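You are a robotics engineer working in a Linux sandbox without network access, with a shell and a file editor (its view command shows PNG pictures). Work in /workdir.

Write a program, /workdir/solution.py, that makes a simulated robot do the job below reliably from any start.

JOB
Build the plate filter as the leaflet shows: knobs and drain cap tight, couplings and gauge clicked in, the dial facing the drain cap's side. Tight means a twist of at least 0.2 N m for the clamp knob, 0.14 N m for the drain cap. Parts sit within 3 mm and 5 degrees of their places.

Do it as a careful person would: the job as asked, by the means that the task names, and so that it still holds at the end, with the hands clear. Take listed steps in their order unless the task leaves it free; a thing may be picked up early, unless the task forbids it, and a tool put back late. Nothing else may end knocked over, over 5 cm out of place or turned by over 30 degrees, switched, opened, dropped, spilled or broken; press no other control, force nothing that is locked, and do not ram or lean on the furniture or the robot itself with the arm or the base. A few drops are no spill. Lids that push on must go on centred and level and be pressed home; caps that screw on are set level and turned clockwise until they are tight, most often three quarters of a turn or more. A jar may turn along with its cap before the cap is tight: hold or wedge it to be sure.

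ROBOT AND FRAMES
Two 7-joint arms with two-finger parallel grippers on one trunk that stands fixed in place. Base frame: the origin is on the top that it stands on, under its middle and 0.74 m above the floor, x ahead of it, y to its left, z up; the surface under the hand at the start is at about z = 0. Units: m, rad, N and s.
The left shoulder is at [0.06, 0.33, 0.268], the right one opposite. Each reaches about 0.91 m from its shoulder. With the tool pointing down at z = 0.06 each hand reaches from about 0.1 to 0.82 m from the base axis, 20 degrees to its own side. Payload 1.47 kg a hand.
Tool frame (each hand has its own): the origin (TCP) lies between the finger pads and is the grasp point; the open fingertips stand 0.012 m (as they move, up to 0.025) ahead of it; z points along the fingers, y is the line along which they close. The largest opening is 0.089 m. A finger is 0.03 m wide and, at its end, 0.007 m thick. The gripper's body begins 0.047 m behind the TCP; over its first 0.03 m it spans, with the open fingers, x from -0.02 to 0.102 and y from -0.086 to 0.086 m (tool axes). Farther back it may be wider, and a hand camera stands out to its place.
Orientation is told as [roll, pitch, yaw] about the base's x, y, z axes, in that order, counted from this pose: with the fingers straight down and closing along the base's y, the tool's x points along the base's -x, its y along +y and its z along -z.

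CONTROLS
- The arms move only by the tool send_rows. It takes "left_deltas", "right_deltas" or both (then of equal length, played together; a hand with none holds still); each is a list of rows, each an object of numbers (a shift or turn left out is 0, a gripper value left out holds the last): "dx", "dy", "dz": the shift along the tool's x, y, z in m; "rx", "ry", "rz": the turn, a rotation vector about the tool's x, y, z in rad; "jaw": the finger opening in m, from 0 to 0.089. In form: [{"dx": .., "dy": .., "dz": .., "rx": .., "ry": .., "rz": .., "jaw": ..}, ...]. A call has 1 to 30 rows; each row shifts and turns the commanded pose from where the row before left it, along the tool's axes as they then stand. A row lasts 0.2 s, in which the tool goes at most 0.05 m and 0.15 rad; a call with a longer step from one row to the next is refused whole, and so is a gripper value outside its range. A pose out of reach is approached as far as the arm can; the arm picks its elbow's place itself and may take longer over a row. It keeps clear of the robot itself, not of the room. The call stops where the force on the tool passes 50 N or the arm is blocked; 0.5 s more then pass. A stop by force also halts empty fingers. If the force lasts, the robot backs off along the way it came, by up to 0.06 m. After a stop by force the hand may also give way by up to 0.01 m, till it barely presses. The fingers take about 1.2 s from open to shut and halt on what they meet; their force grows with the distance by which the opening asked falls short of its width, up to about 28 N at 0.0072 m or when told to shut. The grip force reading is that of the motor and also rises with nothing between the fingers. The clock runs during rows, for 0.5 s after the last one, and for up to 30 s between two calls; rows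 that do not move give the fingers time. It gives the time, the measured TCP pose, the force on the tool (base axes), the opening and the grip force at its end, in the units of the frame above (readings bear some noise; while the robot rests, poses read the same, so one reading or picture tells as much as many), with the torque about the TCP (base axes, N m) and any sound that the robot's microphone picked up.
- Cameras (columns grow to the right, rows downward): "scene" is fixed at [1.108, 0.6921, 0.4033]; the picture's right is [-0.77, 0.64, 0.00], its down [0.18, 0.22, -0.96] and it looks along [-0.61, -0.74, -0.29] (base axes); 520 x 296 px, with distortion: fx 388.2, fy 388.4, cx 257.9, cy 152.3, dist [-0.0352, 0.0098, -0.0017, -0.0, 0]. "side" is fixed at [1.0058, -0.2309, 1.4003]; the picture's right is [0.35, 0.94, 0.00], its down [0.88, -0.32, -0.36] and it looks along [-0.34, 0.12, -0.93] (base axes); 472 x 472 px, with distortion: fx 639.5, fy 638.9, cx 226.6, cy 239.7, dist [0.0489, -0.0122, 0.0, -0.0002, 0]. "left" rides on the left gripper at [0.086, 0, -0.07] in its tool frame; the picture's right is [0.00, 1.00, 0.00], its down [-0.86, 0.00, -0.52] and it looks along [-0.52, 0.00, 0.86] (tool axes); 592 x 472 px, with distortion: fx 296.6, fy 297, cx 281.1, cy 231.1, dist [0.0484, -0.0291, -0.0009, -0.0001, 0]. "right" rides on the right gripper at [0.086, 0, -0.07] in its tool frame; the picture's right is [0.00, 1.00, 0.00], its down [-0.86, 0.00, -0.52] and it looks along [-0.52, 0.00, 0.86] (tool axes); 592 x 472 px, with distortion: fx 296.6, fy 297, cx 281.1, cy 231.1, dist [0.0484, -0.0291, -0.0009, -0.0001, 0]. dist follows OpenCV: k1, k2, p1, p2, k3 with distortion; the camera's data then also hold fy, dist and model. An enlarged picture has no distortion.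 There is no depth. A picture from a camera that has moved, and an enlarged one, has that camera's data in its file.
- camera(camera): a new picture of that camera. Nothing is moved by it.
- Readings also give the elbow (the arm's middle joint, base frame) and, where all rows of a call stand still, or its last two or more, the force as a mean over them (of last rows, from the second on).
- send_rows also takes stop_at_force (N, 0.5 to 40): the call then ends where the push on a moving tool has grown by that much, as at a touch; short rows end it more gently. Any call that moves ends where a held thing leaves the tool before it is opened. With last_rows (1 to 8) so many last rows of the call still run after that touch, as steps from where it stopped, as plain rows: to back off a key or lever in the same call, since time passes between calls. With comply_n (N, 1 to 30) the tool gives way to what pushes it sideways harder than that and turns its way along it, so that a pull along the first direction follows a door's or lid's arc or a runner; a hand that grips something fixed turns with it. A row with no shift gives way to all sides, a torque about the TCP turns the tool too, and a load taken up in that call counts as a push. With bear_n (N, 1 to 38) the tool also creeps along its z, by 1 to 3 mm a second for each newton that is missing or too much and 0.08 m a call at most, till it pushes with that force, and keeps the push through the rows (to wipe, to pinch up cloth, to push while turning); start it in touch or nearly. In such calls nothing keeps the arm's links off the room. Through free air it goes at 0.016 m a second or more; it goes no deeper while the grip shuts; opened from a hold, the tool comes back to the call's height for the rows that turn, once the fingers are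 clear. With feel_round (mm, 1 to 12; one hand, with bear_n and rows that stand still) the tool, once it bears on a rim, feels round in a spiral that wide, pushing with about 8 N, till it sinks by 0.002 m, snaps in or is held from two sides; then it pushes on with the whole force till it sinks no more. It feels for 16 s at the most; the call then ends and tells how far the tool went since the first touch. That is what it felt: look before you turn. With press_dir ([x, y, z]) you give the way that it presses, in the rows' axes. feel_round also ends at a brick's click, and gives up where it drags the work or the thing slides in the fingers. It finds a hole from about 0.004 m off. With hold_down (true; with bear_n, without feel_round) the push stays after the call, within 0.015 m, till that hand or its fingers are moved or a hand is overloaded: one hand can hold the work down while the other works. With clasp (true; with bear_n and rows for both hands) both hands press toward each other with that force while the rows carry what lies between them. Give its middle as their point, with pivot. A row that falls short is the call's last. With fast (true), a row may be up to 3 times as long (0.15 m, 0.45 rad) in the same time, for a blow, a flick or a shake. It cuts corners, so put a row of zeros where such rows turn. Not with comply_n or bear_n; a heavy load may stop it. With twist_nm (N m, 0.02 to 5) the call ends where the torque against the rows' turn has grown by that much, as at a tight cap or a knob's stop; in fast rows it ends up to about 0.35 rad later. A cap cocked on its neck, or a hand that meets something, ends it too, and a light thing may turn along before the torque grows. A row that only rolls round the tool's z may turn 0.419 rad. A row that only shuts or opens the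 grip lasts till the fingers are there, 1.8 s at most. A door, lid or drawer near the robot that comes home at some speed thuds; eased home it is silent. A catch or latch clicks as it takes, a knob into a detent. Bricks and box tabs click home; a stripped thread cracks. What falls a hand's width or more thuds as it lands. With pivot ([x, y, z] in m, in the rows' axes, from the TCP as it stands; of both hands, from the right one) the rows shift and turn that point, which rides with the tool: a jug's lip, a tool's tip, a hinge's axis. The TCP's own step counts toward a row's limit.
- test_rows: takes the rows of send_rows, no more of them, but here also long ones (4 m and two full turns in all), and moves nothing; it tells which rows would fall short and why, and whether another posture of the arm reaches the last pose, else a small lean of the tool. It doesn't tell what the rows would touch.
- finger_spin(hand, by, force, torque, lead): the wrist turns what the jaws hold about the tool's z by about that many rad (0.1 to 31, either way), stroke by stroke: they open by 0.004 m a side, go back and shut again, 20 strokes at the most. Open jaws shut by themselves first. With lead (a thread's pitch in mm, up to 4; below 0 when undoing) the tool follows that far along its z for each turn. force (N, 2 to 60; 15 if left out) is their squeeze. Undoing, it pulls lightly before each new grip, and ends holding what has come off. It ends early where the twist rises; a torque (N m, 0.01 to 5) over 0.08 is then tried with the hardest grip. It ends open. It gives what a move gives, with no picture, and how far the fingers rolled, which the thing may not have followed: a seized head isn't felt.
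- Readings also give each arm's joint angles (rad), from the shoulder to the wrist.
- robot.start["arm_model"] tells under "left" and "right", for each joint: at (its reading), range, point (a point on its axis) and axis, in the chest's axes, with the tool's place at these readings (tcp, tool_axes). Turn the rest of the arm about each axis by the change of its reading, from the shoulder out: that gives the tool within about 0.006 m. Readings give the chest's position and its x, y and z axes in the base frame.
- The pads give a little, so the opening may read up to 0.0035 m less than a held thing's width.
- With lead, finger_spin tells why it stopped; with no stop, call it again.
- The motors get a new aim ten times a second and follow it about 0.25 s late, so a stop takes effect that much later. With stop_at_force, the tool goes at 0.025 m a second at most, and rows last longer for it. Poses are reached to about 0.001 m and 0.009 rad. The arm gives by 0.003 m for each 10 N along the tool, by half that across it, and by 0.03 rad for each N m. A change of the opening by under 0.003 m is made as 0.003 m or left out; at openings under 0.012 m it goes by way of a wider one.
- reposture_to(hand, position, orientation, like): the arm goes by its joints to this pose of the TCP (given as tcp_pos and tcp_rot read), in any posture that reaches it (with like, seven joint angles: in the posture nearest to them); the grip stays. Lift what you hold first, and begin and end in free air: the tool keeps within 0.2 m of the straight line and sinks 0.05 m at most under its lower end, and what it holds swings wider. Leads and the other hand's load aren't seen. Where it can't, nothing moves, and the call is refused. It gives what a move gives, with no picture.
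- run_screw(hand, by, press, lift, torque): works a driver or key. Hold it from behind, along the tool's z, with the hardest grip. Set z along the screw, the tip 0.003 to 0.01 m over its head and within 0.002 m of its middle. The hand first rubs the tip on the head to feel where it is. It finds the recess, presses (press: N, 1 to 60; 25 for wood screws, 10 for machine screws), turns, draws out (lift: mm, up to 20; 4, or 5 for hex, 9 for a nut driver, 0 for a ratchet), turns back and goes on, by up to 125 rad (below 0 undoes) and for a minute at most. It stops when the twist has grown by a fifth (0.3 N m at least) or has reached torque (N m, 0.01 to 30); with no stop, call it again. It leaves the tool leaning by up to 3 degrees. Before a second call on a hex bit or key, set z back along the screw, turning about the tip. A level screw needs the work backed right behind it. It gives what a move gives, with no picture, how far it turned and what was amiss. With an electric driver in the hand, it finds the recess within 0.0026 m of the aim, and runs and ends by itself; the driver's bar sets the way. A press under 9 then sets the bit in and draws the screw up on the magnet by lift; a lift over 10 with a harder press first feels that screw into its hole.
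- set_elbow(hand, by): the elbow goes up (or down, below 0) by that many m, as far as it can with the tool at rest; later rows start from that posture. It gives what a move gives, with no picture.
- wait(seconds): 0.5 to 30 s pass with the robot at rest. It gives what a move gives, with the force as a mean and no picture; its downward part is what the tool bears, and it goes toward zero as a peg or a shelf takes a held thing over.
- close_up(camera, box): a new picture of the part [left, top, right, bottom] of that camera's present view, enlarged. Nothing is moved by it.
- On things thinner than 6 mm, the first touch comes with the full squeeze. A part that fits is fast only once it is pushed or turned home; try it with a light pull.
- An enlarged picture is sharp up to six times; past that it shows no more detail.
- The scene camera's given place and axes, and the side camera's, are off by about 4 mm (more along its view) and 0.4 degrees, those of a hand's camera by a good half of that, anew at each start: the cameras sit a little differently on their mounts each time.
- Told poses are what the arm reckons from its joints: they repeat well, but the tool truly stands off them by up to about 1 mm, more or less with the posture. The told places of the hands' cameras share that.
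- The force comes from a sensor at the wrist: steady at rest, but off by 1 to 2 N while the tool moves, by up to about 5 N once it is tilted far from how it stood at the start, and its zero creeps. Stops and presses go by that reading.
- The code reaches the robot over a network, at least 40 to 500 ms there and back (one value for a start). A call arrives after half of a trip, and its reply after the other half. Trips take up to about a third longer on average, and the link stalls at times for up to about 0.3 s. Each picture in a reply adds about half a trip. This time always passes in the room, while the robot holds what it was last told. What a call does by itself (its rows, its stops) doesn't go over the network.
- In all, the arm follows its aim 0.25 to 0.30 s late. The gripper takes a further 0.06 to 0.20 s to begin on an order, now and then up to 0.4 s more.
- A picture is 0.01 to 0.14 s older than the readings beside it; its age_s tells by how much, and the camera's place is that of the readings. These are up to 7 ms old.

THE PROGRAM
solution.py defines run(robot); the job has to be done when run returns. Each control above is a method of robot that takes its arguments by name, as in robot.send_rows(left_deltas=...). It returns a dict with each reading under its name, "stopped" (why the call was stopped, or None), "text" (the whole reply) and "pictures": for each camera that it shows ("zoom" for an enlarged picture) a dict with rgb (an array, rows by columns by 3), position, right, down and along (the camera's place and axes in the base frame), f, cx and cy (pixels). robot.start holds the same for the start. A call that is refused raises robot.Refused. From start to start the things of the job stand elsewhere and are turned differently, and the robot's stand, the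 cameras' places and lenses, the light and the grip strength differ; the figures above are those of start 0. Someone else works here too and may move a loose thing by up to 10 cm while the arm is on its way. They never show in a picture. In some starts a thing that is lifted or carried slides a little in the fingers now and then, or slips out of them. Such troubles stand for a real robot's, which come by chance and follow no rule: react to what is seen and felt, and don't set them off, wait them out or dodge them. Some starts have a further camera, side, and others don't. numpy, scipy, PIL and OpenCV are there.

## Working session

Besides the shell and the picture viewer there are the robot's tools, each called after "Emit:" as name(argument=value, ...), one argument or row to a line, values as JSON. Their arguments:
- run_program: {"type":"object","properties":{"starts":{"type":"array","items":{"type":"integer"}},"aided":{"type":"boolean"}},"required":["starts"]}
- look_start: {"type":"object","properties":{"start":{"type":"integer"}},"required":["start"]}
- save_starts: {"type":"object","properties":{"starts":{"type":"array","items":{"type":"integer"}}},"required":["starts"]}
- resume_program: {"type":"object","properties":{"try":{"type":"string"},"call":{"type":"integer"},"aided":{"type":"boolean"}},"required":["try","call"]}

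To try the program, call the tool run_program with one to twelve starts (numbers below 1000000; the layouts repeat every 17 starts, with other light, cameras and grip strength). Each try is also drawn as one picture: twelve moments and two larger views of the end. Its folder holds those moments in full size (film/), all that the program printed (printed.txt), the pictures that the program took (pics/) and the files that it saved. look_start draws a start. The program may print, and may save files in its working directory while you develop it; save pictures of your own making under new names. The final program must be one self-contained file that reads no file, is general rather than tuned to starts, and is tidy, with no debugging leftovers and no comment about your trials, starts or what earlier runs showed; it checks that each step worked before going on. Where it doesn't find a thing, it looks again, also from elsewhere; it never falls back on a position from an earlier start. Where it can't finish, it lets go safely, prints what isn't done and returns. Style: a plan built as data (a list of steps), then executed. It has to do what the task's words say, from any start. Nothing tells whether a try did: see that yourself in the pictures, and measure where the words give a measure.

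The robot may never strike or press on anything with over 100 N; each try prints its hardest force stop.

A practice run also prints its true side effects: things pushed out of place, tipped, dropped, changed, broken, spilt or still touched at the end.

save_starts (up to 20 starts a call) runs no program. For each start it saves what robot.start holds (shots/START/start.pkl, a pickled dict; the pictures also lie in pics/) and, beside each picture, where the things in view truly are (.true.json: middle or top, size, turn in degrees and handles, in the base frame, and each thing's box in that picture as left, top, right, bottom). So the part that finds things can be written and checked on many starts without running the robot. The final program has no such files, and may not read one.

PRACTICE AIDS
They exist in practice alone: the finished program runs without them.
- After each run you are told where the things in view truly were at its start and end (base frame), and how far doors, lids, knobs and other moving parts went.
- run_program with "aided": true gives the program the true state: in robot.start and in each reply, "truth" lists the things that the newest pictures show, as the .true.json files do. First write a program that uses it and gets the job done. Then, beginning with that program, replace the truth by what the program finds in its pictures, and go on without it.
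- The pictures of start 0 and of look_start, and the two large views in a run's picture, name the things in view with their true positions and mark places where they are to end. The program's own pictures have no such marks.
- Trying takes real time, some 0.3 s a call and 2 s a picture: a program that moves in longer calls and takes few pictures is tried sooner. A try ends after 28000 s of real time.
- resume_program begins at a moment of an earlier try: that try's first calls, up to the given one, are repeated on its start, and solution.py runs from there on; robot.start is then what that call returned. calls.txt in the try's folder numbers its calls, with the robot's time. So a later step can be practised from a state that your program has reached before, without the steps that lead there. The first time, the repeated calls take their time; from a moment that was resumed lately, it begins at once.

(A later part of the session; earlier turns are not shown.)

```bash
cd /workdir; cat src/i_carry.py src/j_fasten.py src/k_plan.py
```

```text
# ---------------------------------------------------------------- carrying a part to its seat

SQUEEZE = {"pad": 4 * MM}
SHORT = {"plate": 1.8 * MM, "head": 2 * MM, "pad": 4 * MM, "knob": 1.5 * MM, "cap": 2.5 * MM,
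         "coupling": PLUG * MM - 5 * MM, "gauge": PLUG * MM - 5 * MM}     # a part that gets this near its seat is in it
IN_HAND = np.array([1.5 * MM, 0.7 * MM, 1.0 * MM, 0.01, 0.05, 0.03])
NUDGES = [0 * X] + [radius * heading(angle) for radius in (0.7 * MM, 1.3 * MM) for angle in np.radians([0, 180, 120, 300, 60, 240])]
TOUCH = 3.5


def reach_down(bench, arm, tool, opening, above=0.035):
    """Bring the open fingers down to a pose, feeling for anything in their way."""
    bench.go(arm, raised(tool, above), opening)
    arm.settle(raised(tool, above))
    for _ in range(2):
        if arm.move(tool, shift=4 * MM, stop_at_force=TOUCH + 1) or arm.height_over(tool) < 1.5 * MM:
            return
    arm.shunned.append(tool)
    raise Astray("something is in the fingers' way")


def withdraw(arm, opening, by=0.035):
    arm.load = None
    arm.set_jaw(opening)
    arm.move(raised(arm.aim, by), shift=12 * MM)


def take(bench, part, hold):
    arm, width = hold.arm, hold.grip.width
    reach_down(bench, arm, hold.tool, hold.opening)
    arm.set_jaw(width - SQUEEZE.get(part.kind.family, 7.5 * MM))
    if not -3 * MM < arm.opening - width < 3.5 * MM:
        arm.shunned.append(hold.tool)
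        raise Trouble(f"the fingers missed the {part.kind.name}")
    held = inverse(arm.pose) @ squared_up(part.kind, part.pose)
    bench.loose.remove(part)
    arm.load = Part(part.kind, shifted(held, -Y * apply(held, part.kind.shape.middle)[1]))
    arm.move(raised(arm.aim, 0.03), shift=10 * MM)


def check_load(bench, arm):
    """Measure how the load sits in the fingers now: it may slide and pivot, and the gauge may roll on its rim."""
    kind, pose = arm.load.kind, arm.pose @ arm.load.pose
    view = arm.look(apply(pose, kind.shape.middle), kind.shape.reach + 0.008)
    view.in_the_way = bench.things()
    axes, rolls = axes_from(pose[:3, 2], arm.pose[:3, 1]), kind.family == "gauge"
    slack = IN_HAND * (1, 1, 1, 1 + 9 * rolls, 1, 1)
    best = fit(kind.shape, pose, [view], slack, COARSE[1 - rolls:], axes)
    for shift, pivot in itertools.product((0, 4 * MM, -4 * MM), (0, 0.2, -0.2)) if best[1] < SURE + 0.08 else ():
        guess = arm.pose @ frame(turn(Y * pivot), X * shift) @ arm.load.pose
        trial = fit(kind.shape, guess, [view], 2 * slack, COARSE, axes)
        if trial[1] > best[1] + 0.07:
            best = trial
    if best[1] > SURE - 0.1:
        arm.load.pose = inverse(arm.pose) @ best[0]


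def check_base(bench, arm, place):
    """Measure the base from here, or the head if the place is on it. Gives how that differs from what was known."""
    head = next((p for p in bench.built if p.kind.family == "head" and flat_distance(p.middle, place) < 0.02), None)
    shape, known = (head.kind.shape, head.pose) if head else (BASE, bench.base)
    view = arm.look(place, 0.07 if head else 0.1)
    view.in_the_way = bench.things(head)[1:] + arm.carried(arm.pose)
    seen, score = fit(shape, known, [view], STANDING, COARSE[1:])
    if score < SURE - 0.1:
        return bench.recover_base(arm)
    change = seen @ inverse(known)
    bench.set_base(change @ bench.base)
    return change


def lower(arm, tool, short):
    """Lower the load gently; where it catches, try again a hair to one side. Gives whether it got there."""
    for nudge in NUDGES:
        goal = shifted(tool, nudge - Z * 0.5 * MM)
        if nudge.any():
            arm.move(raised(goal, arm.height_over(goal) + 1.2 * MM), shift=2 * MM)
        arm.move(goal, shift=3 * MM, stop_at_force=TOUCH)
        if arm.height_over(tool) < short:
            return True
    return False


def feel_in(arm, tool, short):
    """Lower the load onto the rim of its seat and feel round till it sinks in. Gives whether it did."""
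    arm.move(tool, shift=3 * MM, stop_at_force=TOUCH)
    if arm.height_over(tool) > short - MM:
        arm.send([{"dz": 0.0}], bear_n=9, feel_round=3, press_dir=(-Z @ arm.pose[:3, :3]).tolist())
    return arm.height_over(tool) < short


def put_down(bench, route):
    """Line the load up over its seat by eye and lower it there. The fingers stay shut."""
    arm, kind = route.put.arm, route.part.kind
    seat = spun(route.seat, route.put.spin - route.pick.spin)
    on_rods = route.final and kind.family in ("plate", "head")
    above = bench.base[2, 3] + (ROD_TOP + 8) * MM - seat[2, 3] if on_rods else 0.022
    bench.go(arm, raised(spun(route.seat, route.put.spin) @ route.put.grip.tool, above))
    for _ in range(3):
        check_load(bench, arm)
        if route.final:
            seat = check_base(bench, arm, seat[:3, 3]) @ seat
        tool = seat @ inverse(arm.load.pose)
        if apart(tool, route.put.tool)[1] > 0.1 and bench.clutter().gaps(arm, tool, route.put.opening)[0] < 0:
            raise Trouble(f"the {kind.name} has turned in the fingers")
        if apart(raised(tool, above), arm.pose)[0] > 0.01:
            bench.go(arm, raised(tool, above))
            continue
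        arm.settle(raised(tool, above))
        way_in = feel_in if route.final and kind.family in ("cap", "coupling", "gauge") else lower
        if way_in(arm, tool, SHORT[kind.family] if route.final else 4 * MM):
            return
        arm.move(raised(arm.aim, above - arm.height_over(tool)), shift=8 * MM)
    raise Trouble(f"the {kind.name} would not go down into place")


def let_go(arm, parts, width):
    part = Part(arm.load.kind, arm.pose @ arm.load.pose)
    parts.append(part)
    withdraw(arm, width + NARROW)
    return part


def off_seat(kind, pose, seat):
    """How far a part is from its seat: across, in height and in tilt."""
    return flat_distance(pose[:3, 3], seat[:3, 3]), pose[2, 3] - seat[2, 3], tilt_of(pose)


def sight(bench, arm, part, twice=False):
    """Measure a part on the filter."""
    point, radius, slack = part.middle, part.kind.shape.reach + 0.012, LOOSE * (0.3, 0.3, 0.3, 0.2, 0.2, 1)
    if twice:
        views = bench.look_twice(arm, point, radius, arm.pose, part)
    else:
        pose = next(bench.viewpoints(arm, point, 0.17, arm.pose, part), arm.pose)
        views = [bench.look_from(arm, pose, point, radius, part)]
    return measure(part.kind, part.pose, views, COARSE, slack), views


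def is_seated(seen, seat):
    across, height, tilt = off_seat(seen.kind, seen.pose, seat)
    if seen.kind.family in ("coupling", "gauge"):
        return seen.score > SURE - 0.1 and across < 3 * MM and height < SHORT["gauge"] + 2 * MM and tilt < 0.3
    return seen.score > SURE - 0.1 and across < 2.2 * MM and abs(height) < 2.2 * MM and tilt < 0.05 + 0.07 * (seen.kind.family == "cap")


def confirm_seated(bench, arm, part, seat):
    """See that a part that was let go of lies in its seat. If not, it counts as loose again."""
    for twice in (False, True):
        seen, views = sight(bench, arm, part, twice)
        if is_seated(seen, seat):
            part.pose = seen.pose
            return
    bench.built.remove(part)
    seen = max(seen, recognise(part.kind, part.middle, views, seat[2, 3], 0.012), key=lambda p: p.score)
    if seen.score > SURE:
        bench.loose.append(seen)
    else:
        bench.lost.append(part.middle)
    raise Trouble(f"the {part.kind.name} did not stay in its seat")


def choose_route(bench, kind, seat):
    """The way for a part of this kind, planned anew once the part has been seen from close by."""
    for _ in range(5):
        route = best_route(bench, bench.stock_of(kind), seat, bench.arms)
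        arm, part = route.pick.arm, route.part
        if bench.examine(arm, part, route.pick.tool, max(route.pick.opening, 0.05)):
            try:
                return best_route(bench, [part], seat, [arm])
            except Trouble:
                continue
    raise Trouble(f"no {kind.name} could be reached")


def bring(bench, kind, seat):
    """Get a part into its seat, by way of the mat if need be. Gives the route, with the part still held."""
    for _ in range(4):
        route = choose_route(bench, kind, bench.base @ seat)
        take(bench, route.part, route.pick)
        put_down(bench, route)
        if route.final:
            return route
        let_go(route.put.arm, bench.loose, route.put.grip.width)
    raise Trouble(f"the {kind.name} won't lie so that it can be fitted")


def fit_part(bench, kind, seat):
    """Lay a part in its seat and see that it stays there."""
    arm, part = bench.nearest_arm(apply(bench.base, seat[:3, 3])), bench.built_at(kind, seat)
    if part is None:
        put = bring(bench, kind, seat).put
        arm, part = put.arm, let_go(put.arm, bench.built, put.grip.width)
    confirm_seated(bench, arm, part, bench.base @ seat)


def seated(bench, kind, seat):
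    """The part in a seat; if it has come out, it is fitted again."""
    if bench.built_at(kind, seat) is None:
        fit_part(bench, kind, seat)
    return bench.built_at(kind, seat)


def lay_aside(bench, arm):
    """Put the load down on a free spot of the mat, turned as it would rest there."""
    kind, clutter = arm.load.kind, bench.clutter()
    now = arm.pose @ arm.load.pose
    hold = Grip(inverse(arm.load.pose), arm.opening, 0)
    for spot in free_spots(bench, clutter, kind):
        for R in sorted(rests(kind), key=lambda R: np.linalg.norm(rotvec_of(R.T @ now[:3, :3]))):
            pose = lying_at(kind, R, spot)
            put = best_hold(clutter, arm, hold, pose, spins_of(kind, pose), (NARROW,))
            if put and put.cost < 2.5:
                bench.go(arm, raised(put.tool, 0.022))
                arm.move(raised(put.tool, -2 * MM), shift=3 * MM, stop_at_force=TOUCH)
                let_go(arm, bench.loose, arm.opening)
                return
    raise Trouble(f"there is no room to put the {kind.name} down")


def clear_hands(bench, trouble):
    """After trouble: get the hands up and empty, and note where things may have gone astray."""
    for arm in (arm for arm in bench.arms if not arm.parked()):
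        if arm.load and not isinstance(trouble, Slipped):
            try:
                lay_aside(bench, arm)
                continue
            except Slipped:
                pass
            except Trouble:
                arm.move(raised(arm.aim, -arm.aim[2, 3]), shift=5 * MM, stop_at_force=TOUCH)
        if arm.load or isinstance(trouble, Astray):
            bench.lost.append(arm.pose[:3, 3])
        withdraw(arm, max(arm.opening, arm.jaw + 7.5 * MM) + NARROW)


# ---------------------------------------------------------------- screwing down and pressing home

PITCH = 1.25 * MM
KNOB_TWIST, CAP_TWIST = 0.36, 0.26      # N m, with a margin over what counts as tight
KNOB_GRIP = GRIPS["knob"][0]
FLAT = np.pi / 3


def roll(arm, angle, step=0.349, **options):
    """Turn the hand about its own z. Gives False if the twist ended that early."""
    count = int(np.ceil(abs(angle) / step - 1e-6))
    aim = spun(arm.aim, angle)
    if count and not arm.send([{"rz": angle / count}] * count, **options):
        return False
    if apart(aim, arm.pose)[0] < 1.5 * MM:
        arm.aim = aim
    return True


def upright_on(seat, pose):
    """A pose on a seat's axis, with the height and the turn of another."""
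    return frame(axes_from(Z, pose[:3, 1]), (*seat[:2, 3], pose[2, 3]))


def knob_tool(arm, knob, wanted_roll):
    """The pose that holds a knob across its flats with the wrist rolled no less than wanted, and least so."""
    tools = [spun(knob.pose, spin) @ KNOB_GRIP.tool for spin in SPINS["knob"]]
    return min(tools, key=lambda tool: (arm.roll_at(tool) - wanted_roll) % (2 * np.pi))


def turn_knob(bench, arm, knob, angle, limit, step):
    """Turn a knob clockwise by up to an angle, in one stroke. Gives whether it resisted with the twist given."""
    tool = knob_tool(arm, knob, max(-ROLL_LIMIT, min(-angle / 2 - FLAT / 2, arm.roll - FLAT)))
    if apart(tool, arm.pose)[0] < 4 * MM:
        roll(arm, FLAT * np.round((arm.roll_at(tool) - arm.roll) / FLAT))
        arm.settle(tool)
    else:
        reach_down(bench, arm, tool, KNOB_GRIP.width + WIDE, 0.022)
    zero, before = arm.twist, arm.pose
    arm.set_jaw(KNOB_GRIP.width - 8 * MM)
    if abs(arm.opening - KNOB_GRIP.width) > 3.5 * MM:
        raise Trouble("the fingers missed the knob")
    free = roll(arm, min(angle, ROLL_LIMIT - arm.roll), step, twist_nm=max(limit - (arm.twist - zero), 0.05))
    resisted = not free or arm.twist - zero > 0.8 * limit
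    turned = (yaw_and_lean(before[:3, :3])[0] - yaw_and_lean(arm.pose[:3, :3])[0] + 0.2) % (2 * np.pi) - 0.2
    knob.pose = raised(spun(knob.pose, -turned), -PITCH * turned / (2 * np.pi))
    arm.set_jaw(KNOB_GRIP.width + 10 * MM)
    return resisted


def measure_knob(bench, arm, knob, seat):
    """See how far down a knob is on its rod, and how it is turned."""
    withdraw(arm, KNOB_GRIP.width + WIDE, 0.03)
    for twice in (False, True):
        seen, _ = sight(bench, arm, knob, twice)
        across, _, tilt = off_seat(knob.kind, seen.pose, seat)
        if seen.score > SURE - 0.1 and across < 2.5 * MM and tilt < 0.15:
            knob.pose = upright_on(seat, seen.pose)
            return
    bench.built.remove(knob)
    bench.lost.append(knob.middle)
    raise Trouble("the knob is not on its rod")


def start_knob(bench, kind, seat):
    """Set a knob on its rod and run it down till it is nearly on the head."""
    knob = bench.built_at(kind, seat)
    if knob is None:
        arm = bring(bench, kind, seat).put.arm
        roll(arm, FLAT * np.floor((ROLL_LIMIT - arm.roll) / FLAT), bear_n=3)
        knob = Part(kind, upright_on(bench.base @ seat, arm.pose @ arm.load.pose))
        knob.pose[2, 3] = (bench.base @ seat)[2, 3] - 0.8 * PITCH
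        bench.built.append(knob)
        arm.load = None
        arm.set_jaw(KNOB_GRIP.width + 10 * MM)
    else:
        arm = bench.nearest_arm(knob.middle)
    goal = bench.base[2, 3] + (HEAD_SEAT + HEAD_THICKNESS + 0.9) * MM
    for _ in range(3):
        resisted = False
        while not resisted and knob.pose[2, 3] > goal + 0.15 * MM:
            angle = (knob.pose[2, 3] - goal) / PITCH * 2 * np.pi
            resisted = turn_knob(bench, arm, knob, min(angle, 5 * FLAT), 0.3, 0.349)
        measure_knob(bench, arm, knob, bench.base @ seat)
        if knob.pose[2, 3] < goal + 1.2 * MM:
            return
    raise Trouble("the knob does not run down its rod")


def tighten_knobs(bench):
    """Tighten the two knobs by turns, so that the head stays level, till both resist."""
    knobs = [part for part in bench.built if part.kind.family == "knob"]
    arm = bench.nearest_arm(bench.base[:3, 3])
    firm = 0
    for knob in itertools.islice(itertools.cycle(knobs[::-1]), 36):
        firm = firm + 1 if turn_knob(bench, arm, knob, 2.1, KNOB_TWIST, 0.15) else 0
        if firm == 3:
            break
    else:
        raise Trouble("the knobs do not get tight")
    for knob in knobs:
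        measure_knob(bench, arm, knob, knob.pose)
        if knob.pose[2, 3] > bench.base[2, 3] + (HEAD_SEAT + HEAD_THICKNESS + 2) * MM:
            raise Trouble("a knob is stuck above the head")


def cap_stroke(bench, cap):
    """The arm and the longest clear run of tool poses, a clockwise turn of the cap, that the stack leaves room for."""
    clutter, best = bench.clutter(cap), (None, [], np.inf)
    for arm, hold in itertools.product(bench.arms, CAP_TURNING_GRIPS):
        run = []
        for spin in np.arange(1.5, -1.51, -0.1):
            tool = frame(bench.base[:3, :3] @ turn(Z * spin), cap.pose[:3, 3]) @ hold.tool
            clear = arm.strain(tool) < 1.3 and clutter.gaps(arm, tool, hold.width + NARROW)[0] > 3 * MM
            run = run + [tool] if clear and (not run or abs(arm.roll_at(tool) - arm.roll_at(run[-1])) < 1) else []
            cost = hold.cost + 8 / max(len(run), 0.1) + max(map(arm.strain, run[::4]), default=0)
            if len(run) > 3 and cost < best[2]:
                best = arm, run, cost
    if best[0] is None:
        raise Trouble("there is no room to turn the drain cap")
    return best[:2]


CAP_TURNING_GRIPS = [grip(25.7, h, lean=lean, camera=camera, cost=0.1 * abs(h - 6) + 0.01 * lean)
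                     for lean, h in ((0, 7), (12, 7), (20, 7), (28, 7), (36, 7)) for camera in (0, 180)]


def tighten_cap(bench, kind, seat):
    """Turn the cap down stroke by stroke, with the hand leaning away from the stack, till it resists twice over."""
    cap, width = seated(bench, kind, seat), CAP_TURNING_GRIPS[0].width
    cap.pose = upright_on(bench.base @ seat, cap.pose)
    arm, run = cap_stroke(bench, cap)
    bench.go(arm, raised(run[0], 0.03), width + WIDE)
    change = check_base(bench, arm, cap.middle)
    run = [change @ tool for tool in run]
    reach_down(bench, arm, run[0], width + NARROW, 0.03)
    firm, turned = 0, 0.0
    while firm < 2:
        if turned > 10 * np.pi:
            raise Trouble("the drain cap does not get tight")
        zero = arm.twist
        arm.set_jaw(width - 8 * MM)
        if abs(arm.opening - width) > 3 * MM:
            raise Trouble("the fingers missed the drain cap")
        free = arm.move(*(raised(tool, -MM) for tool in run[1:]), twist_nm=max(CAP_TWIST - (arm.twist - zero), 0.05))
        firm = 0 if free else firm + 1
        arm.set_jaw(width + NARROW)
        reached = min(range(len(run)), key=lambda k: apart(run[k], arm.pose)[1])
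        turned += 0.1 * max(reached, 1)
        run = [raised(tool, -0.1 * reached * PITCH / (2 * np.pi)) for tool in run]
        if firm < 2:
            arm.move(*run[reached::-1])
    withdraw(arm, width + NARROW)
    confirm_seated(bench, arm, cap, bench.base @ seat)


PRESS_FORCE = 46
GIVE_DOWN, GIVE_ACROSS = 0.6 * MM, 0.15 * MM      # by which the arm yields for each newton
DIAL_GRIP = grip(18.2, 54)


def hold_from_above(bench, part, grip, spins):
    """The easiest hold of either arm on a part that stands in its seat."""
    pose, clutter = upright_on(part.pose, part.pose), bench.clutter(part)
    holds = [hold for arm in bench.arms if (hold := best_hold(clutter, arm, grip, pose, spins, (NARROW,)))]
    if not holds:
        raise Trouble(f"there is no clear way down to the {part.kind.name}")
    return min(holds, key=lambda hold: hold.cost + 0.5 * hold.arm.parked())


def push_straight(arm, home):
    """Push down, harder step by step, till the tool is home, and ease off. Gives how far above home it got.

    The arm bends sideways under the load, which would jam the part: each step takes that back.
    """
    tip, level = Z * fingertip(0), np.array([1, 1, 0])
    start, zero, lead, sent = apply(arm.pose, tip), arm.force, 0 * X, 0 * X
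    for _ in range(20):
        force = arm.force - zero
        if "snap" in arm.reply["text"] or force[2] > PRESS_FORCE - 2:
            break
        drift = (apply(arm.pose, tip) - start - force * GIVE_ACROSS) * level
        lead = lead - 0.4 * drift
        step = lead - drift - Z * GIVE_DOWN * min(5, PRESS_FORCE - force[2])
        arm.shift(step)
        sent = sent + step
    height = arm.height_over(home)
    arm.shift(Z * 2 * MM - sent)
    return height


def press_home(bench, kind, seat):
    """Press a plugged-in part down with the shut fingers, and see that it is all the way in."""
    part = seated(bench, kind, seat)
    hold = hold_from_above(bench, part, grip(0, kind.shape.top / MM), spread(12))
    arm, home = hold.arm, raised(hold.tool, (bench.base @ seat)[2, 3] - part.pose[2, 3])
    bench.go(arm, raised(hold.tool, 0.015), 0.0)
    arm.set_jaw(0.0)
    arm.settle(raised(hold.tool, 0.015))
    arm.move(home, shift=3 * MM, stop_at_force=TOUCH)
    depth = push_straight(arm, home)
    arm.move(raised(home, 0.03), shift=8 * MM)
    part.pose = raised(part.pose, home[2, 3] - hold.tool[2, 3] + depth)
    confirm_seated(bench, arm, part, bench.base @ seat)
    if depth > 1.5 * MM:
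        raise Trouble(f"the {kind.name} has not clicked in")


def dial_error(bench, gauge):
    """By how much the dial is turned, anticlockwise, from facing the drain's side."""
    x, y, _ = gauge.pose[:3, 0] @ bench.base[:3, :3]
    return np.arctan2(y, x)


def face_dial(bench, kind, seat):
    """Turn the gauge in its socket till its dial faces the drain's side."""
    for _ in range(4):
        gauge = seated(bench, kind, seat)
        error = dial_error(bench, gauge)
        if abs(error) < 0.04:
            return
        hold = hold_from_above(bench, gauge, DIAL_GRIP, spread(2))
        arm = hold.arm
        reach_down(bench, arm, hold.tool, DIAL_GRIP.width + WIDE)
        arm.set_jaw(DIAL_GRIP.width - 4 * MM)
        before = arm.roll
        roll(arm, np.clip(error, -ROLL_LIMIT - arm.roll, ROLL_LIMIT - arm.roll), 0.1, twist_nm=0.25)
        gauge.pose = spun(gauge.pose, before - arm.roll)
        withdraw(arm, DIAL_GRIP.width + WIDE)
        confirm_seated(bench, arm, gauge, bench.base @ seat)
    raise Trouble("the dial won't face the drain cap's side")


# ---------------------------------------------------------------- the plan

HEAD_SEAT = PEDESTAL_TOP + 5 * LAYER
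ATTEMPTS = 6


def seat_at(x, y, z):
    return frame(p=np.array([x, y, z]) * MM)


@dataclass
class Step:
    outcome: str
    action: callable
    part: str = None
    seat: np.ndarray = None

    def do(self, bench):
        self.action(bench, *((KINDS[self.part], self.seat) if self.part else ()))


def make_plan():
    """The leaflet's steps. Seats are told from the base: x toward the drain, y along the rods."""
    plan = [Step("bench surveyed", Bench.survey)]
    layers = (("feed", "coarse"), ("drain", "coarse"), ("feed", "fine"), ("drain", "fine"), ("feed", "fine"))
    for k, (plate, pad) in enumerate(layers):
        height = PEDESTAL_TOP + k * LAYER
        plan += [Step(f"layer {k + 1}: {plate} plate on the rods", fit_part, f"{plate} plate", seat_at(0, 0, height)),
                 Step(f"layer {k + 1}: {pad} pad in its plate", fit_part, f"{pad} pad", seat_at(0, 0, height + PLATE_FLOOR))]
    red, blue = (seat_at(PORT_X, side * PORT_SPAN, PORT_TOP - PLUG) for side in (-1, 1))
    gauge = seat_at(0, 0, HEAD_SEAT + HEAD_TOP - PLUG)
    return plan + [
        Step("head on the stack", fit_part, "head", seat_at(0, 0, HEAD_SEAT)),
        Step("first knob on its rod", start_knob, "knob", seat_at(0, -ROD_SPAN, ROD_TOP - 2.5)),
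        Step("second knob on its rod", start_knob, "knob", seat_at(0, ROD_SPAN, ROD_TOP - 2.5)),
        Step("knobs tight", tighten_knobs),
        Step("drain cap on the drain", fit_part, "drain cap", seat_at(PORT_X, 0, BASE_TOP + 3)),
        Step("drain cap tight", tighten_cap, "drain cap", seat_at(PORT_X, 0, BASE_TOP + 1.5)),
        Step("red coupling in its port", fit_part, "red coupling", red),
        Step("red coupling clicked in", press_home, "red coupling", red),
        Step("blue coupling in its port", fit_part, "blue coupling", blue),
        Step("blue coupling clicked in", press_home, "blue coupling", blue),
        Step("gauge in the head", fit_part, "gauge", gauge),
        Step("dial toward the drain cap's side", face_dial, "gauge", gauge),
        Step("gauge clicked in", press_home, "gauge", gauge),
        Step("dial still toward the drain cap's side", face_dial, "gauge", gauge),
    ]


def trouble_with(action, *arguments):
    """Do something. Gives the trouble that it ran into, if any."""
    try:
        action(*arguments)
    except Trouble as trouble:
        return trouble
    return None


def execute(bench, step):
    """Do a step, trying again after trouble. Gives whether it is done."""
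    for _ in range(ATTEMPTS):
        trouble = trouble_with(step.do, bench)
        if trouble is None:
            return True
        print(f"{step.outcome}: {trouble}")
        if further := trouble_with(clear_hands, bench, trouble):
            trouble_with(clear_hands, bench, further)
        if isinstance(trouble, Hopeless):
            break
    return False


def run(robot):
    bench, plan = Bench(robot), make_plan()
    done = list(itertools.takewhile(lambda step: execute(bench, step), plan))
    if bench.base is not None:
        for arm in bench.arms:
            trouble_with(bench.park, arm)
    left = [step.outcome for step in plan[len(done):]]
    print("Not done: " + "; ".join(left) if left else "The plate filter is built.")
```

```bash
cd /workdir; cat trace.py.txt tb.py off.py ikk.py ex.py dev.py; ls runs; du -sh runs; df -h /workdir
```

```text
import sys,glob,time,pickle,os,functools,traceback,copy
np.set_printoptions(precision=4,suppress=True,linewidth=200)
_out=open('dbg.txt','w'); _T0=time.time()
class _S: calls=0; clock=0; depth=0; truth=[]; nfit=0; pics=0
def P(*a): print('%4d %5.0f %4.0f'%(_S.calls,_S.clock,time.time()-_T0),' '*_S.depth+' '.join(str(x) for x in a),file=_out,flush=True)
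def fp(T):
    return '(%.1f %.1f %.1f|t%.1f y%.1f)'%(*(T[:3,3]*1000),np.degrees(tilt_of(T)),np.degrees(np.arctan2(T[1,1],T[0,1]))-90)
def ft(T):
    yaw,lean=yaw_and_lean(T[:3,:3]); return '(%.1f %.1f %.1f|y%.3f l%.3f,%.3f)'%(*(T[:3,3]*1000),yaw,*lean[:2])
def _extra(l): return [x[:330] for x in l['text'].split('\n') if x and not x.startswith(('left','right','chest','clock'))]
def show(a,tag=''):
    l=a.reply; h=a.side
    ex=[x[:330] for x in l['text'].split('\n') if x and not x.startswith(('left','right','chest','clock'))]
    ex=[x.split('; the commanded')[0].replace('the force on the tool changed by as much as was asked','FORCE') for x in ex]
    P(f"{tag} {h[0]}{ft(a.pose)} r{a.roll:.2f} q3 {a.joints[2]:.1f} e{a.elbow[2]:.2f} F{a.force} T{a.twist} w{a.opening*1000:.1f}",ex or '')
class Counted:
    def __init__(s,robot,calls=0): s.r=robot; s.start=robot.start; s.Refused=robot.Refused; _S.calls=calls
    def __getattr__(s,n):
        f=getattr(s.r,n)
        def g(**k):
            _S.calls+=1
            r=f(**k); _S.clock=r.get('clock',_S.clock)
            if n=='set_elbow': P('ELBOW',k['hand'],r[k['hand']+'_elbow'],r[k['hand']+'_joint angles'],_extra(r))
            if n=='close_up': _S.pics+=1
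            if n=='test_rows' and 'fall short' in r['text']: P('TEST',r['text'][:300])
            if n=='reposture_to' and abs(abs(k['position'][1])-0.47)>0.001: P('REPOSTURE')
            return r
        return g
def truth_of(robot,cam='scene'): return robot.camera(camera=cam).get('truth',[])
def near(T,p):
    t=min(T,key=lambda t:np.linalg.norm(np.array(t['centre'])-p)); return {k:v for k,v in t.items() if k not in('box','size')}
def _wrap(owner,name,after=None,before=None):
    f=getattr(owner,name) if owner else globals()[name]
    @functools.wraps(f)
    def g(*a,**k):
        if before: before(*a,**k)
        _S.depth+=1; t=time.process_time()
        try: r=f(*a,**k)
        finally: _S.depth-=1
        if after: after(r,time.process_time()-t,*a,**k)
        return r
    if owner: setattr(owner,name,g)
    else: globals()[name]=g
def _draw(v,shape,pose):
    im=v.rgb.copy(); m=EdgeMatch(shape,pose,v,0.001)
    if m.count:
        px,_=v.project(apply(pose,m.points)); vote=m.pull(pose,0.0003)[2]
        for p,w in zip(px,vote): cv2.circle(im,tuple(int(round(x)) for x in p),1,(0,255,255) if w>0.4 else (255,0,255),-1)
    return im
os.makedirs('fits',exist_ok=True)
def _keep(tag,shape,pose,views,score):
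    cv2.imwrite('fits/%04d_%s_%s.jpg'%(_S.calls,tag.replace(' ','_'),('%.2f'%score)[2:]),np.hstack([_draw(v,shape,pose) for v in views[:3]])[...,::-1])
def _fit(r,t,shape,pose,views,*a,**k):
    who=sys._getframe(2).f_code.co_name
    if who=='<genexpr>': who=sys._getframe(3).f_code.co_name
    if who in('check_load','check_base','calibrate','recover_base'):
        d=(apply(r[0],shape.middle)-apply(pose,shape.middle))*1000; rv=np.degrees(rotvec_of(r[0][:3,:3]@pose[:3,:3].T))
        P(who,'%.2f'%r[1],fp(r[0]),'d',d.round(1),'rot',rv.round(1)); _keep(who,shape,r[0],views,r[1])
_wrap(None,'fit',_fit)
def _measure(r,t,kind,guess,views,*a,**k):
    who=sys._getframe(2).f_code.co_name
    if who=='<genexpr>': who=sys._getframe(3).f_code.co_name
    if who in('examine','sight'):
        P(who,kind.name,'%.2f'%r.score,fp(r.pose),'d',((r.middle-apply(guess,kind.shape.middle))*1000).round(1),'nv',len(views)); _keep(who+kind.name,kind.shape,r.pose,views,r.score)
_wrap(None,'measure',_measure)
def _send(r,t,a,rows,**k):
    if k or not r or VERBOSE or (len(rows)==1 and list(rows[0])==['jaw'] and rows[0]['jaw']<a.opening-0.001) or len(_extra(a.reply))>0 or sys._getframe(2).f_code.co_name=='shift': show(a,'send%d %s'%(len(rows),{x:(round(float(y),2) if np.isscalar(y) else '') for x,y in k.items()} or ''))
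VERBOSE=False
_wrap(Arm,'send',_send)
def _route(r,t,*a):
    if r:
        h=lambda h:'%s%s c%.2f r%.1f o%.0f'%(h.arm.side[0],ft(h.tool),h.cost,h.arm.roll_at(h.tool),h.opening*1000)
        P('ROUTE' if r.final else 'DETOUR',r.part.kind.name,fp(r.part.pose),'pick',h(r.pick),'put',h(r.put),'g%.2f cpu%.1f'%(r.pick.grip.cost,t))
_wrap(None,'best_route',_route)
def _stock(r,t,b,views):
    P('stock cpu%.1f'%t,'MISSING',[k.name for k in b.missing()],'; '.join('%s %.2f %s'%(p.kind.name,p.score,fp(p.pose)) for p in b.loose))
    vs=[copy.copy(v) for v in views]
    for v in vs: v.maps=v.labels=v.tones=None; v.in_the_way=[]
    pickle.dump(([vars(v) for v in vs],b.base,b.leaflet),open('stock%04d.pkl'%_S.calls,'wb'))
_wrap(Bench,'take_stock',_stock)
_wrap(Bench,'calibrate',lambda r,t,b,a:P('mount',(a.mount_error[:3,3]*1000).round(1),np.degrees(rotvec_of(a.mount_error[:3,:3])).round(2),a.gains))
_wrap(None,'find_leaflet',lambda r,t,*a:P('leaflet',r is not None and fp(r),'cpu%.1f'%t))
_wrap(None,'find_base',lambda r,t,*a:P('find_base',r[0] is not None and fp(r[0]),r[1]))
_wrap(None,'clear_hands',before=lambda b,tr:P('TROUBLE',repr(tr)))
def _isat(r,t,a,pose):
    if not r: P('MISSED',a.side,ft(pose),'by',np.array(apart(a.pose,pose)),ft(a.pose),a.joints,a.reply['text'][:200].replace('\n',' | '))
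_wrap(Arm,'is_at',_isat)
def checkpoint(b,k):
    st=dict(calls=_S.calls,base=b.base,mat=b.mat,leaflet=b.leaflet,loose=[(p.kind.name,p.pose,p.score) for p in b.loose],built=[(p.kind.name,p.pose,p.score) for p in b.built],
            arms=[dict(mount_error=a.mount_error,gains=a.gains,jaw=a.jaw) for a in b.arms])
    pickle.dump(st,open('step%02d.pkl'%k,'wb'))
def restore(b,st):
    b.base,b.mat,b.leaflet=st['base'],st['mat'],st['leaflet']
    b.loose,b.built=([Part(KINDS[n],p,s) for n,p,s in st[key]] for key in('loose','built'))
    for a,d in zip(b.arms,st['arms']): vars(a).update(d)
def resumed(robot):
    d=pickle.load(open('/workdir/shots/0/start.pkl','rb'))
    robot.start.setdefault('arm_model',d['arm_model'])
    robot.start.setdefault('pictures',{})
    for h in('left','right'): robot.start['pictures'].setdefault(h,d['pictures'][h])
def drive(robot,steps=None,state=None):
    st=state and pickle.load(open('/workdir/runs/'+state,'rb'))
    if st: resumed(robot)
    b=Bench(Counted(robot,st['calls'] if st else 0)); plan=make_plan()
    if st: restore(b,st)
    for k in steps if steps is not None else range(len(plan)):
        checkpoint(b,k); P('=== STEP',k,plan[k].outcome)
        try:
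            if not execute(b,plan[k]): P('GAVE UP'); break
        except Exception: P(traceback.format_exc()); print('CRASH',k); break
    else: checkpoint(b,k+1); P('=== DONE'); print('DONE')
    if steps is None:
        for a in b.arms: trouble_with(b.park,a)
    return b
# traced build: self-contained snapshot of src + trace, so src can be edited while it runs
import glob,sys
src=''.join(open(f).read() for f in sorted(glob.glob('/workdir/src/*.py')))
open('/workdir/solution.py','w').write(src+'\n'+open('/workdir/trace.py.txt').read()+'\nATTEMPTS=%s\ndef run(robot):\n    drive(robot%s)\n'%(sys.argv[1],','+sys.argv[2] if len(sys.argv)>2 else ''))
exec(open('/workdir/dev.py').read())
np.set_printoptions(precision=3,suppress=True,linewidth=200)
class FakeRobot:
    def __init__(s,n): s.start=pickle.load(open(f'/workdir/shots/{n}/start.pkl','rb'))
def bench_at(state,n=0):
    st=pickle.load(open('/workdir/runs/'+state,'rb')); b=Bench(FakeRobot(n))
    b.base,b.mat,b.leaflet=st['base'],st['mat'],st['leaflet']
    b.loose,b.built=([Part(KINDS[n],p,s) for n,p,s in st[key]] for key in('loose','built'))
    for a,d in zip(b.arms,st['arms']): vars(a).update(d); a.pose=a.aim=a.parking; a.roll_bias=0
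    return b
def fp(T): return '(%.1f %.1f %.1f|t%.1f y%.1f)'%(*(T[:3,3]*1000),np.degrees(tilt_of(T)),np.degrees(np.arctan2(T[1,1],T[0,1]))-90)
def ft(T):
    yaw,lean=yaw_and_lean(T[:3,:3]); return '(%.1f %.1f %.1f|y%.2f l%.2f,%.2f)'%(*(T[:3,3]*1000),yaw,*lean[:2])
def fh(h): return '%s%s c%.2f g%.2f r%.1f o%.0f'%(h.arm.side[0],ft(h.tool),h.cost,h.grip.cost,h.arm.roll_at(h.tool),h.opening*1000)
def fr(r): return r and ('ROUTE ' if r.final else 'DETOUR ')+r.part.kind.name+fp(r.part.pose)+' pick '+fh(r.pick)+' put '+fh(r.put)+' to '+fp(r.seat)+' cost %.2f'%r.cost
exec(open('/workdir/dev.py').read())
from scipy.optimize import least_squares
d=pickle.load(open('/workdir/shots/0/start.pkl','rb'))
def fk(side,q):
    m=d['arm_model'][side]; T=np.eye(4); pts=[]
    for k in range(7):
        p,a=np.array(m['point'][k]),np.array(m['axis'][k]); pts.append(apply(T,p))
        R=turn(a*(q[k]-m['at'][k])); T=T@frame(R,p-R@p)
    c=np.array(d['chest position'])
    return shifted(T@frame(np.array(m['tool_axes']).T,m['tcp']),c),np.array(pts)+c
def ik(side,T,q3,q0=None):
    m=d['arm_model'][side]
    def f(q):
        e=inverse(fk(side,q)[0])@T; return np.r_[e[:3,3]*5,rotvec_of(e[:3,:3]),q[2]-q3]
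    lo,hi=np.array(m['range']).T
    return min((least_squares(f,np.clip([q1,0.3,q3,1.5,q5,1,q7],lo+.01,hi-.01),bounds=(lo,hi)) for q1 in(-1,1) for q5 in (-1.5,0,1.5) for q7 in(-2,0,2)),key=lambda r:r.cost)
if __name__=='__main__':
  np.set_printoptions(precision=3,suppress=True)
  print(d['arm_model']['right'])
  st=pickle.load(open('/workdir/runs/027_start0/step17.pkl','rb')); L=st['leaflet']@LEAFLET_LEAN
  print('leaflet top corners',apply(L,[(0,-.21,.297),(0,.21,.297)]))
  T=frame(tool_axes(1.747,(1.03,0.189,0)),(0.5695,-0.1615,0.0741))
  for q3 in (1.2,0.6,0,-0.6):
    r=ik('right',T,q3); print(q3,r.cost,r.x); print(fk('right',r.x)[1][[1,3,5]])
# experiment helper: loads all src, adds tracing, checkpoints
import sys,glob,time,pickle,os,functools,traceback,copy
sys.path.insert(0,'/workdir')
for _f in sorted(glob.glob('/workdir/src/*.py')): exec(compile(open(_f).read(),_f,'exec'))
exec(open('/workdir/trace.py.txt').read())
import pickle,sys,time,glob,os
for f in sorted(glob.glob('/workdir/src/*.py')): exec(compile(open(f).read(),f,'exec'))
from xl import rpy
from PIL import Image
from tt import truth
TN={'feed plate':'feed plate','drain plate':'drain plate','coarse pad':'coarse pad','fine pad':'fine pad','filter head':'head','clamp knob':'knob','drain cap':'drain cap','inlet coupling':'red coupling','outlet coupling':'blue coupling'}
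def draw(v,things,scale=1):
    im=cv2.resize(v.rgb,None,fx=scale,fy=scale).copy()
    for shape,pose in things:
        m=EdgeMatch(shape,pose,v,0.001)
        if m.count:
            px,_=v.project(apply(pose,m.points)); vote=m.pull(pose,0.0003)[2]
            for p,w in zip(px,vote): cv2.circle(im,tuple(int(round(x)) for x in (p+0.5)*scale-0.5),1,(0,255,255) if w>0.4 else (255,0,255),-1)
    return im
def sheet(ims,out,cols=3,scale=1):
    h=max(i.shape[0] for i in ims);w=max(i.shape[1] for i in ims)
    W=Image.new('RGB',(w*cols,h*((len(ims)+cols-1)//cols)))
    for k,i in enumerate(ims): W.paste(Image.fromarray(i),((k%cols)*w,(k//cols)*h))
    W.resize((int(W.size[0]*scale),int(W.size[1]*scale)),Image.LANCZOS).save(out)
def compare(parts,T,verbose=True):
    used=set();bad=[];out=[]
    for t in T:
        c=[p for p in parts if p.kind.name==TN[t['name']]]
        cen=lambda p: apply(p.pose,(p.kind.shape.skin.min(0)+p.kind.shape.skin.max(0))/2)
        p=min(c,key=lambda p:np.linalg.norm(cen(p)-t['centre']),default=None)
        if p is None or np.linalg.norm(cen(p)-t['centre'])>0.012: bad.append(('MISS',t['name'],t['centre'])); continue
        used.add(id(p)); tilt=np.degrees(np.arccos(np.clip(p.pose[2,2],-1,1)))
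        e=np.linalg.norm(cen(p)-t['centre'])*1000
        out.append('%s %.2f e%.0f t%+.0f'%(p.kind.name[:6],p.score,e,tilt-t['tilt']))
    for p in parts:
        if id(p) not in used: bad.append(('extra',p.kind.name,p.middle.round(3).tolist(),round(p.score,2),round(np.degrees(np.arccos(np.clip(p.pose[2,2],-1,1))))))
    if verbose: print('  ','; '.join(out))
    print('  ',bad)
def load_stock(f):
    ds,base,lf=pickle.load(open(f,'rb')); V=[]
    for d in ds:
        v=View.__new__(View); vars(v).update(d); v.tones=cv2.GaussianBlur(np.sqrt(v.rgb.astype(np.float32)+4),(0,0),0.9); v.in_the_way=[(BASE,base)]; V.append(v)
    return V,base,lf
COL=dict(green=(0,120,0),orange=(255,128,0),brown=(130,80,30),yellow=(255,255,0),red=(255,0,0),blue=(0,0,255),white=(255,255,255),steel=(170,170,170),grey=(90,90,90),black=(0,0,0))
def labels(v):
    colour_mask(v,('red',)); return np.array([COL[n] for n in COLOUR_NAMES],np.uint8)[v.labels]
import json
def pic_view(run,n,side,state=None,opening=0.089):
    d=json.load(open(f'/workdir/runs/{run}/pics/{n:03d}_zoom.json')); d['rgb']=np.array(Image.open(f'/workdir/runs/{run}/pics/{n:03d}_zoom.png').convert('RGB'))
    st=pickle.load(open(state or sorted(glob.glob(f'/workdir/runs/{run}/step*.pkl'))[-1],'rb')); a=st['arms'][side=='right']
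    Rc=np.column_stack([d['right'],d['down'],d['along']]); M=np.column_stack([[0,1,0],[-0.856,0,-0.517],[-0.517,0,0.856]])
    R=Rotation.from_matrix(Rc@M.T).as_matrix()
    return View(d,a['mount_error'],frame(R,np.array(d['position'])-R@CAMERA),opening,a['gains'])
002_start8
003_start0
004_start1
005_start0
006_start0
008_start21
009_start0
010_start0
011_start0
012_start0
013_start0
014_start0
015_start0
016_start0
017_start0
018_start0
019_start17
020_start17
021_start0
022_start17
023_start0
024_start0
025_start0
026_start0
027_start0
028_start0
029_start0
030_start0
031_start0
032_start1
032_start3
032_start4
032_start7
861M	runs
Filesystem      Size  Used Avail Use% Mounted on
/dev/vda        252G  2.4G   79G   3% /
```

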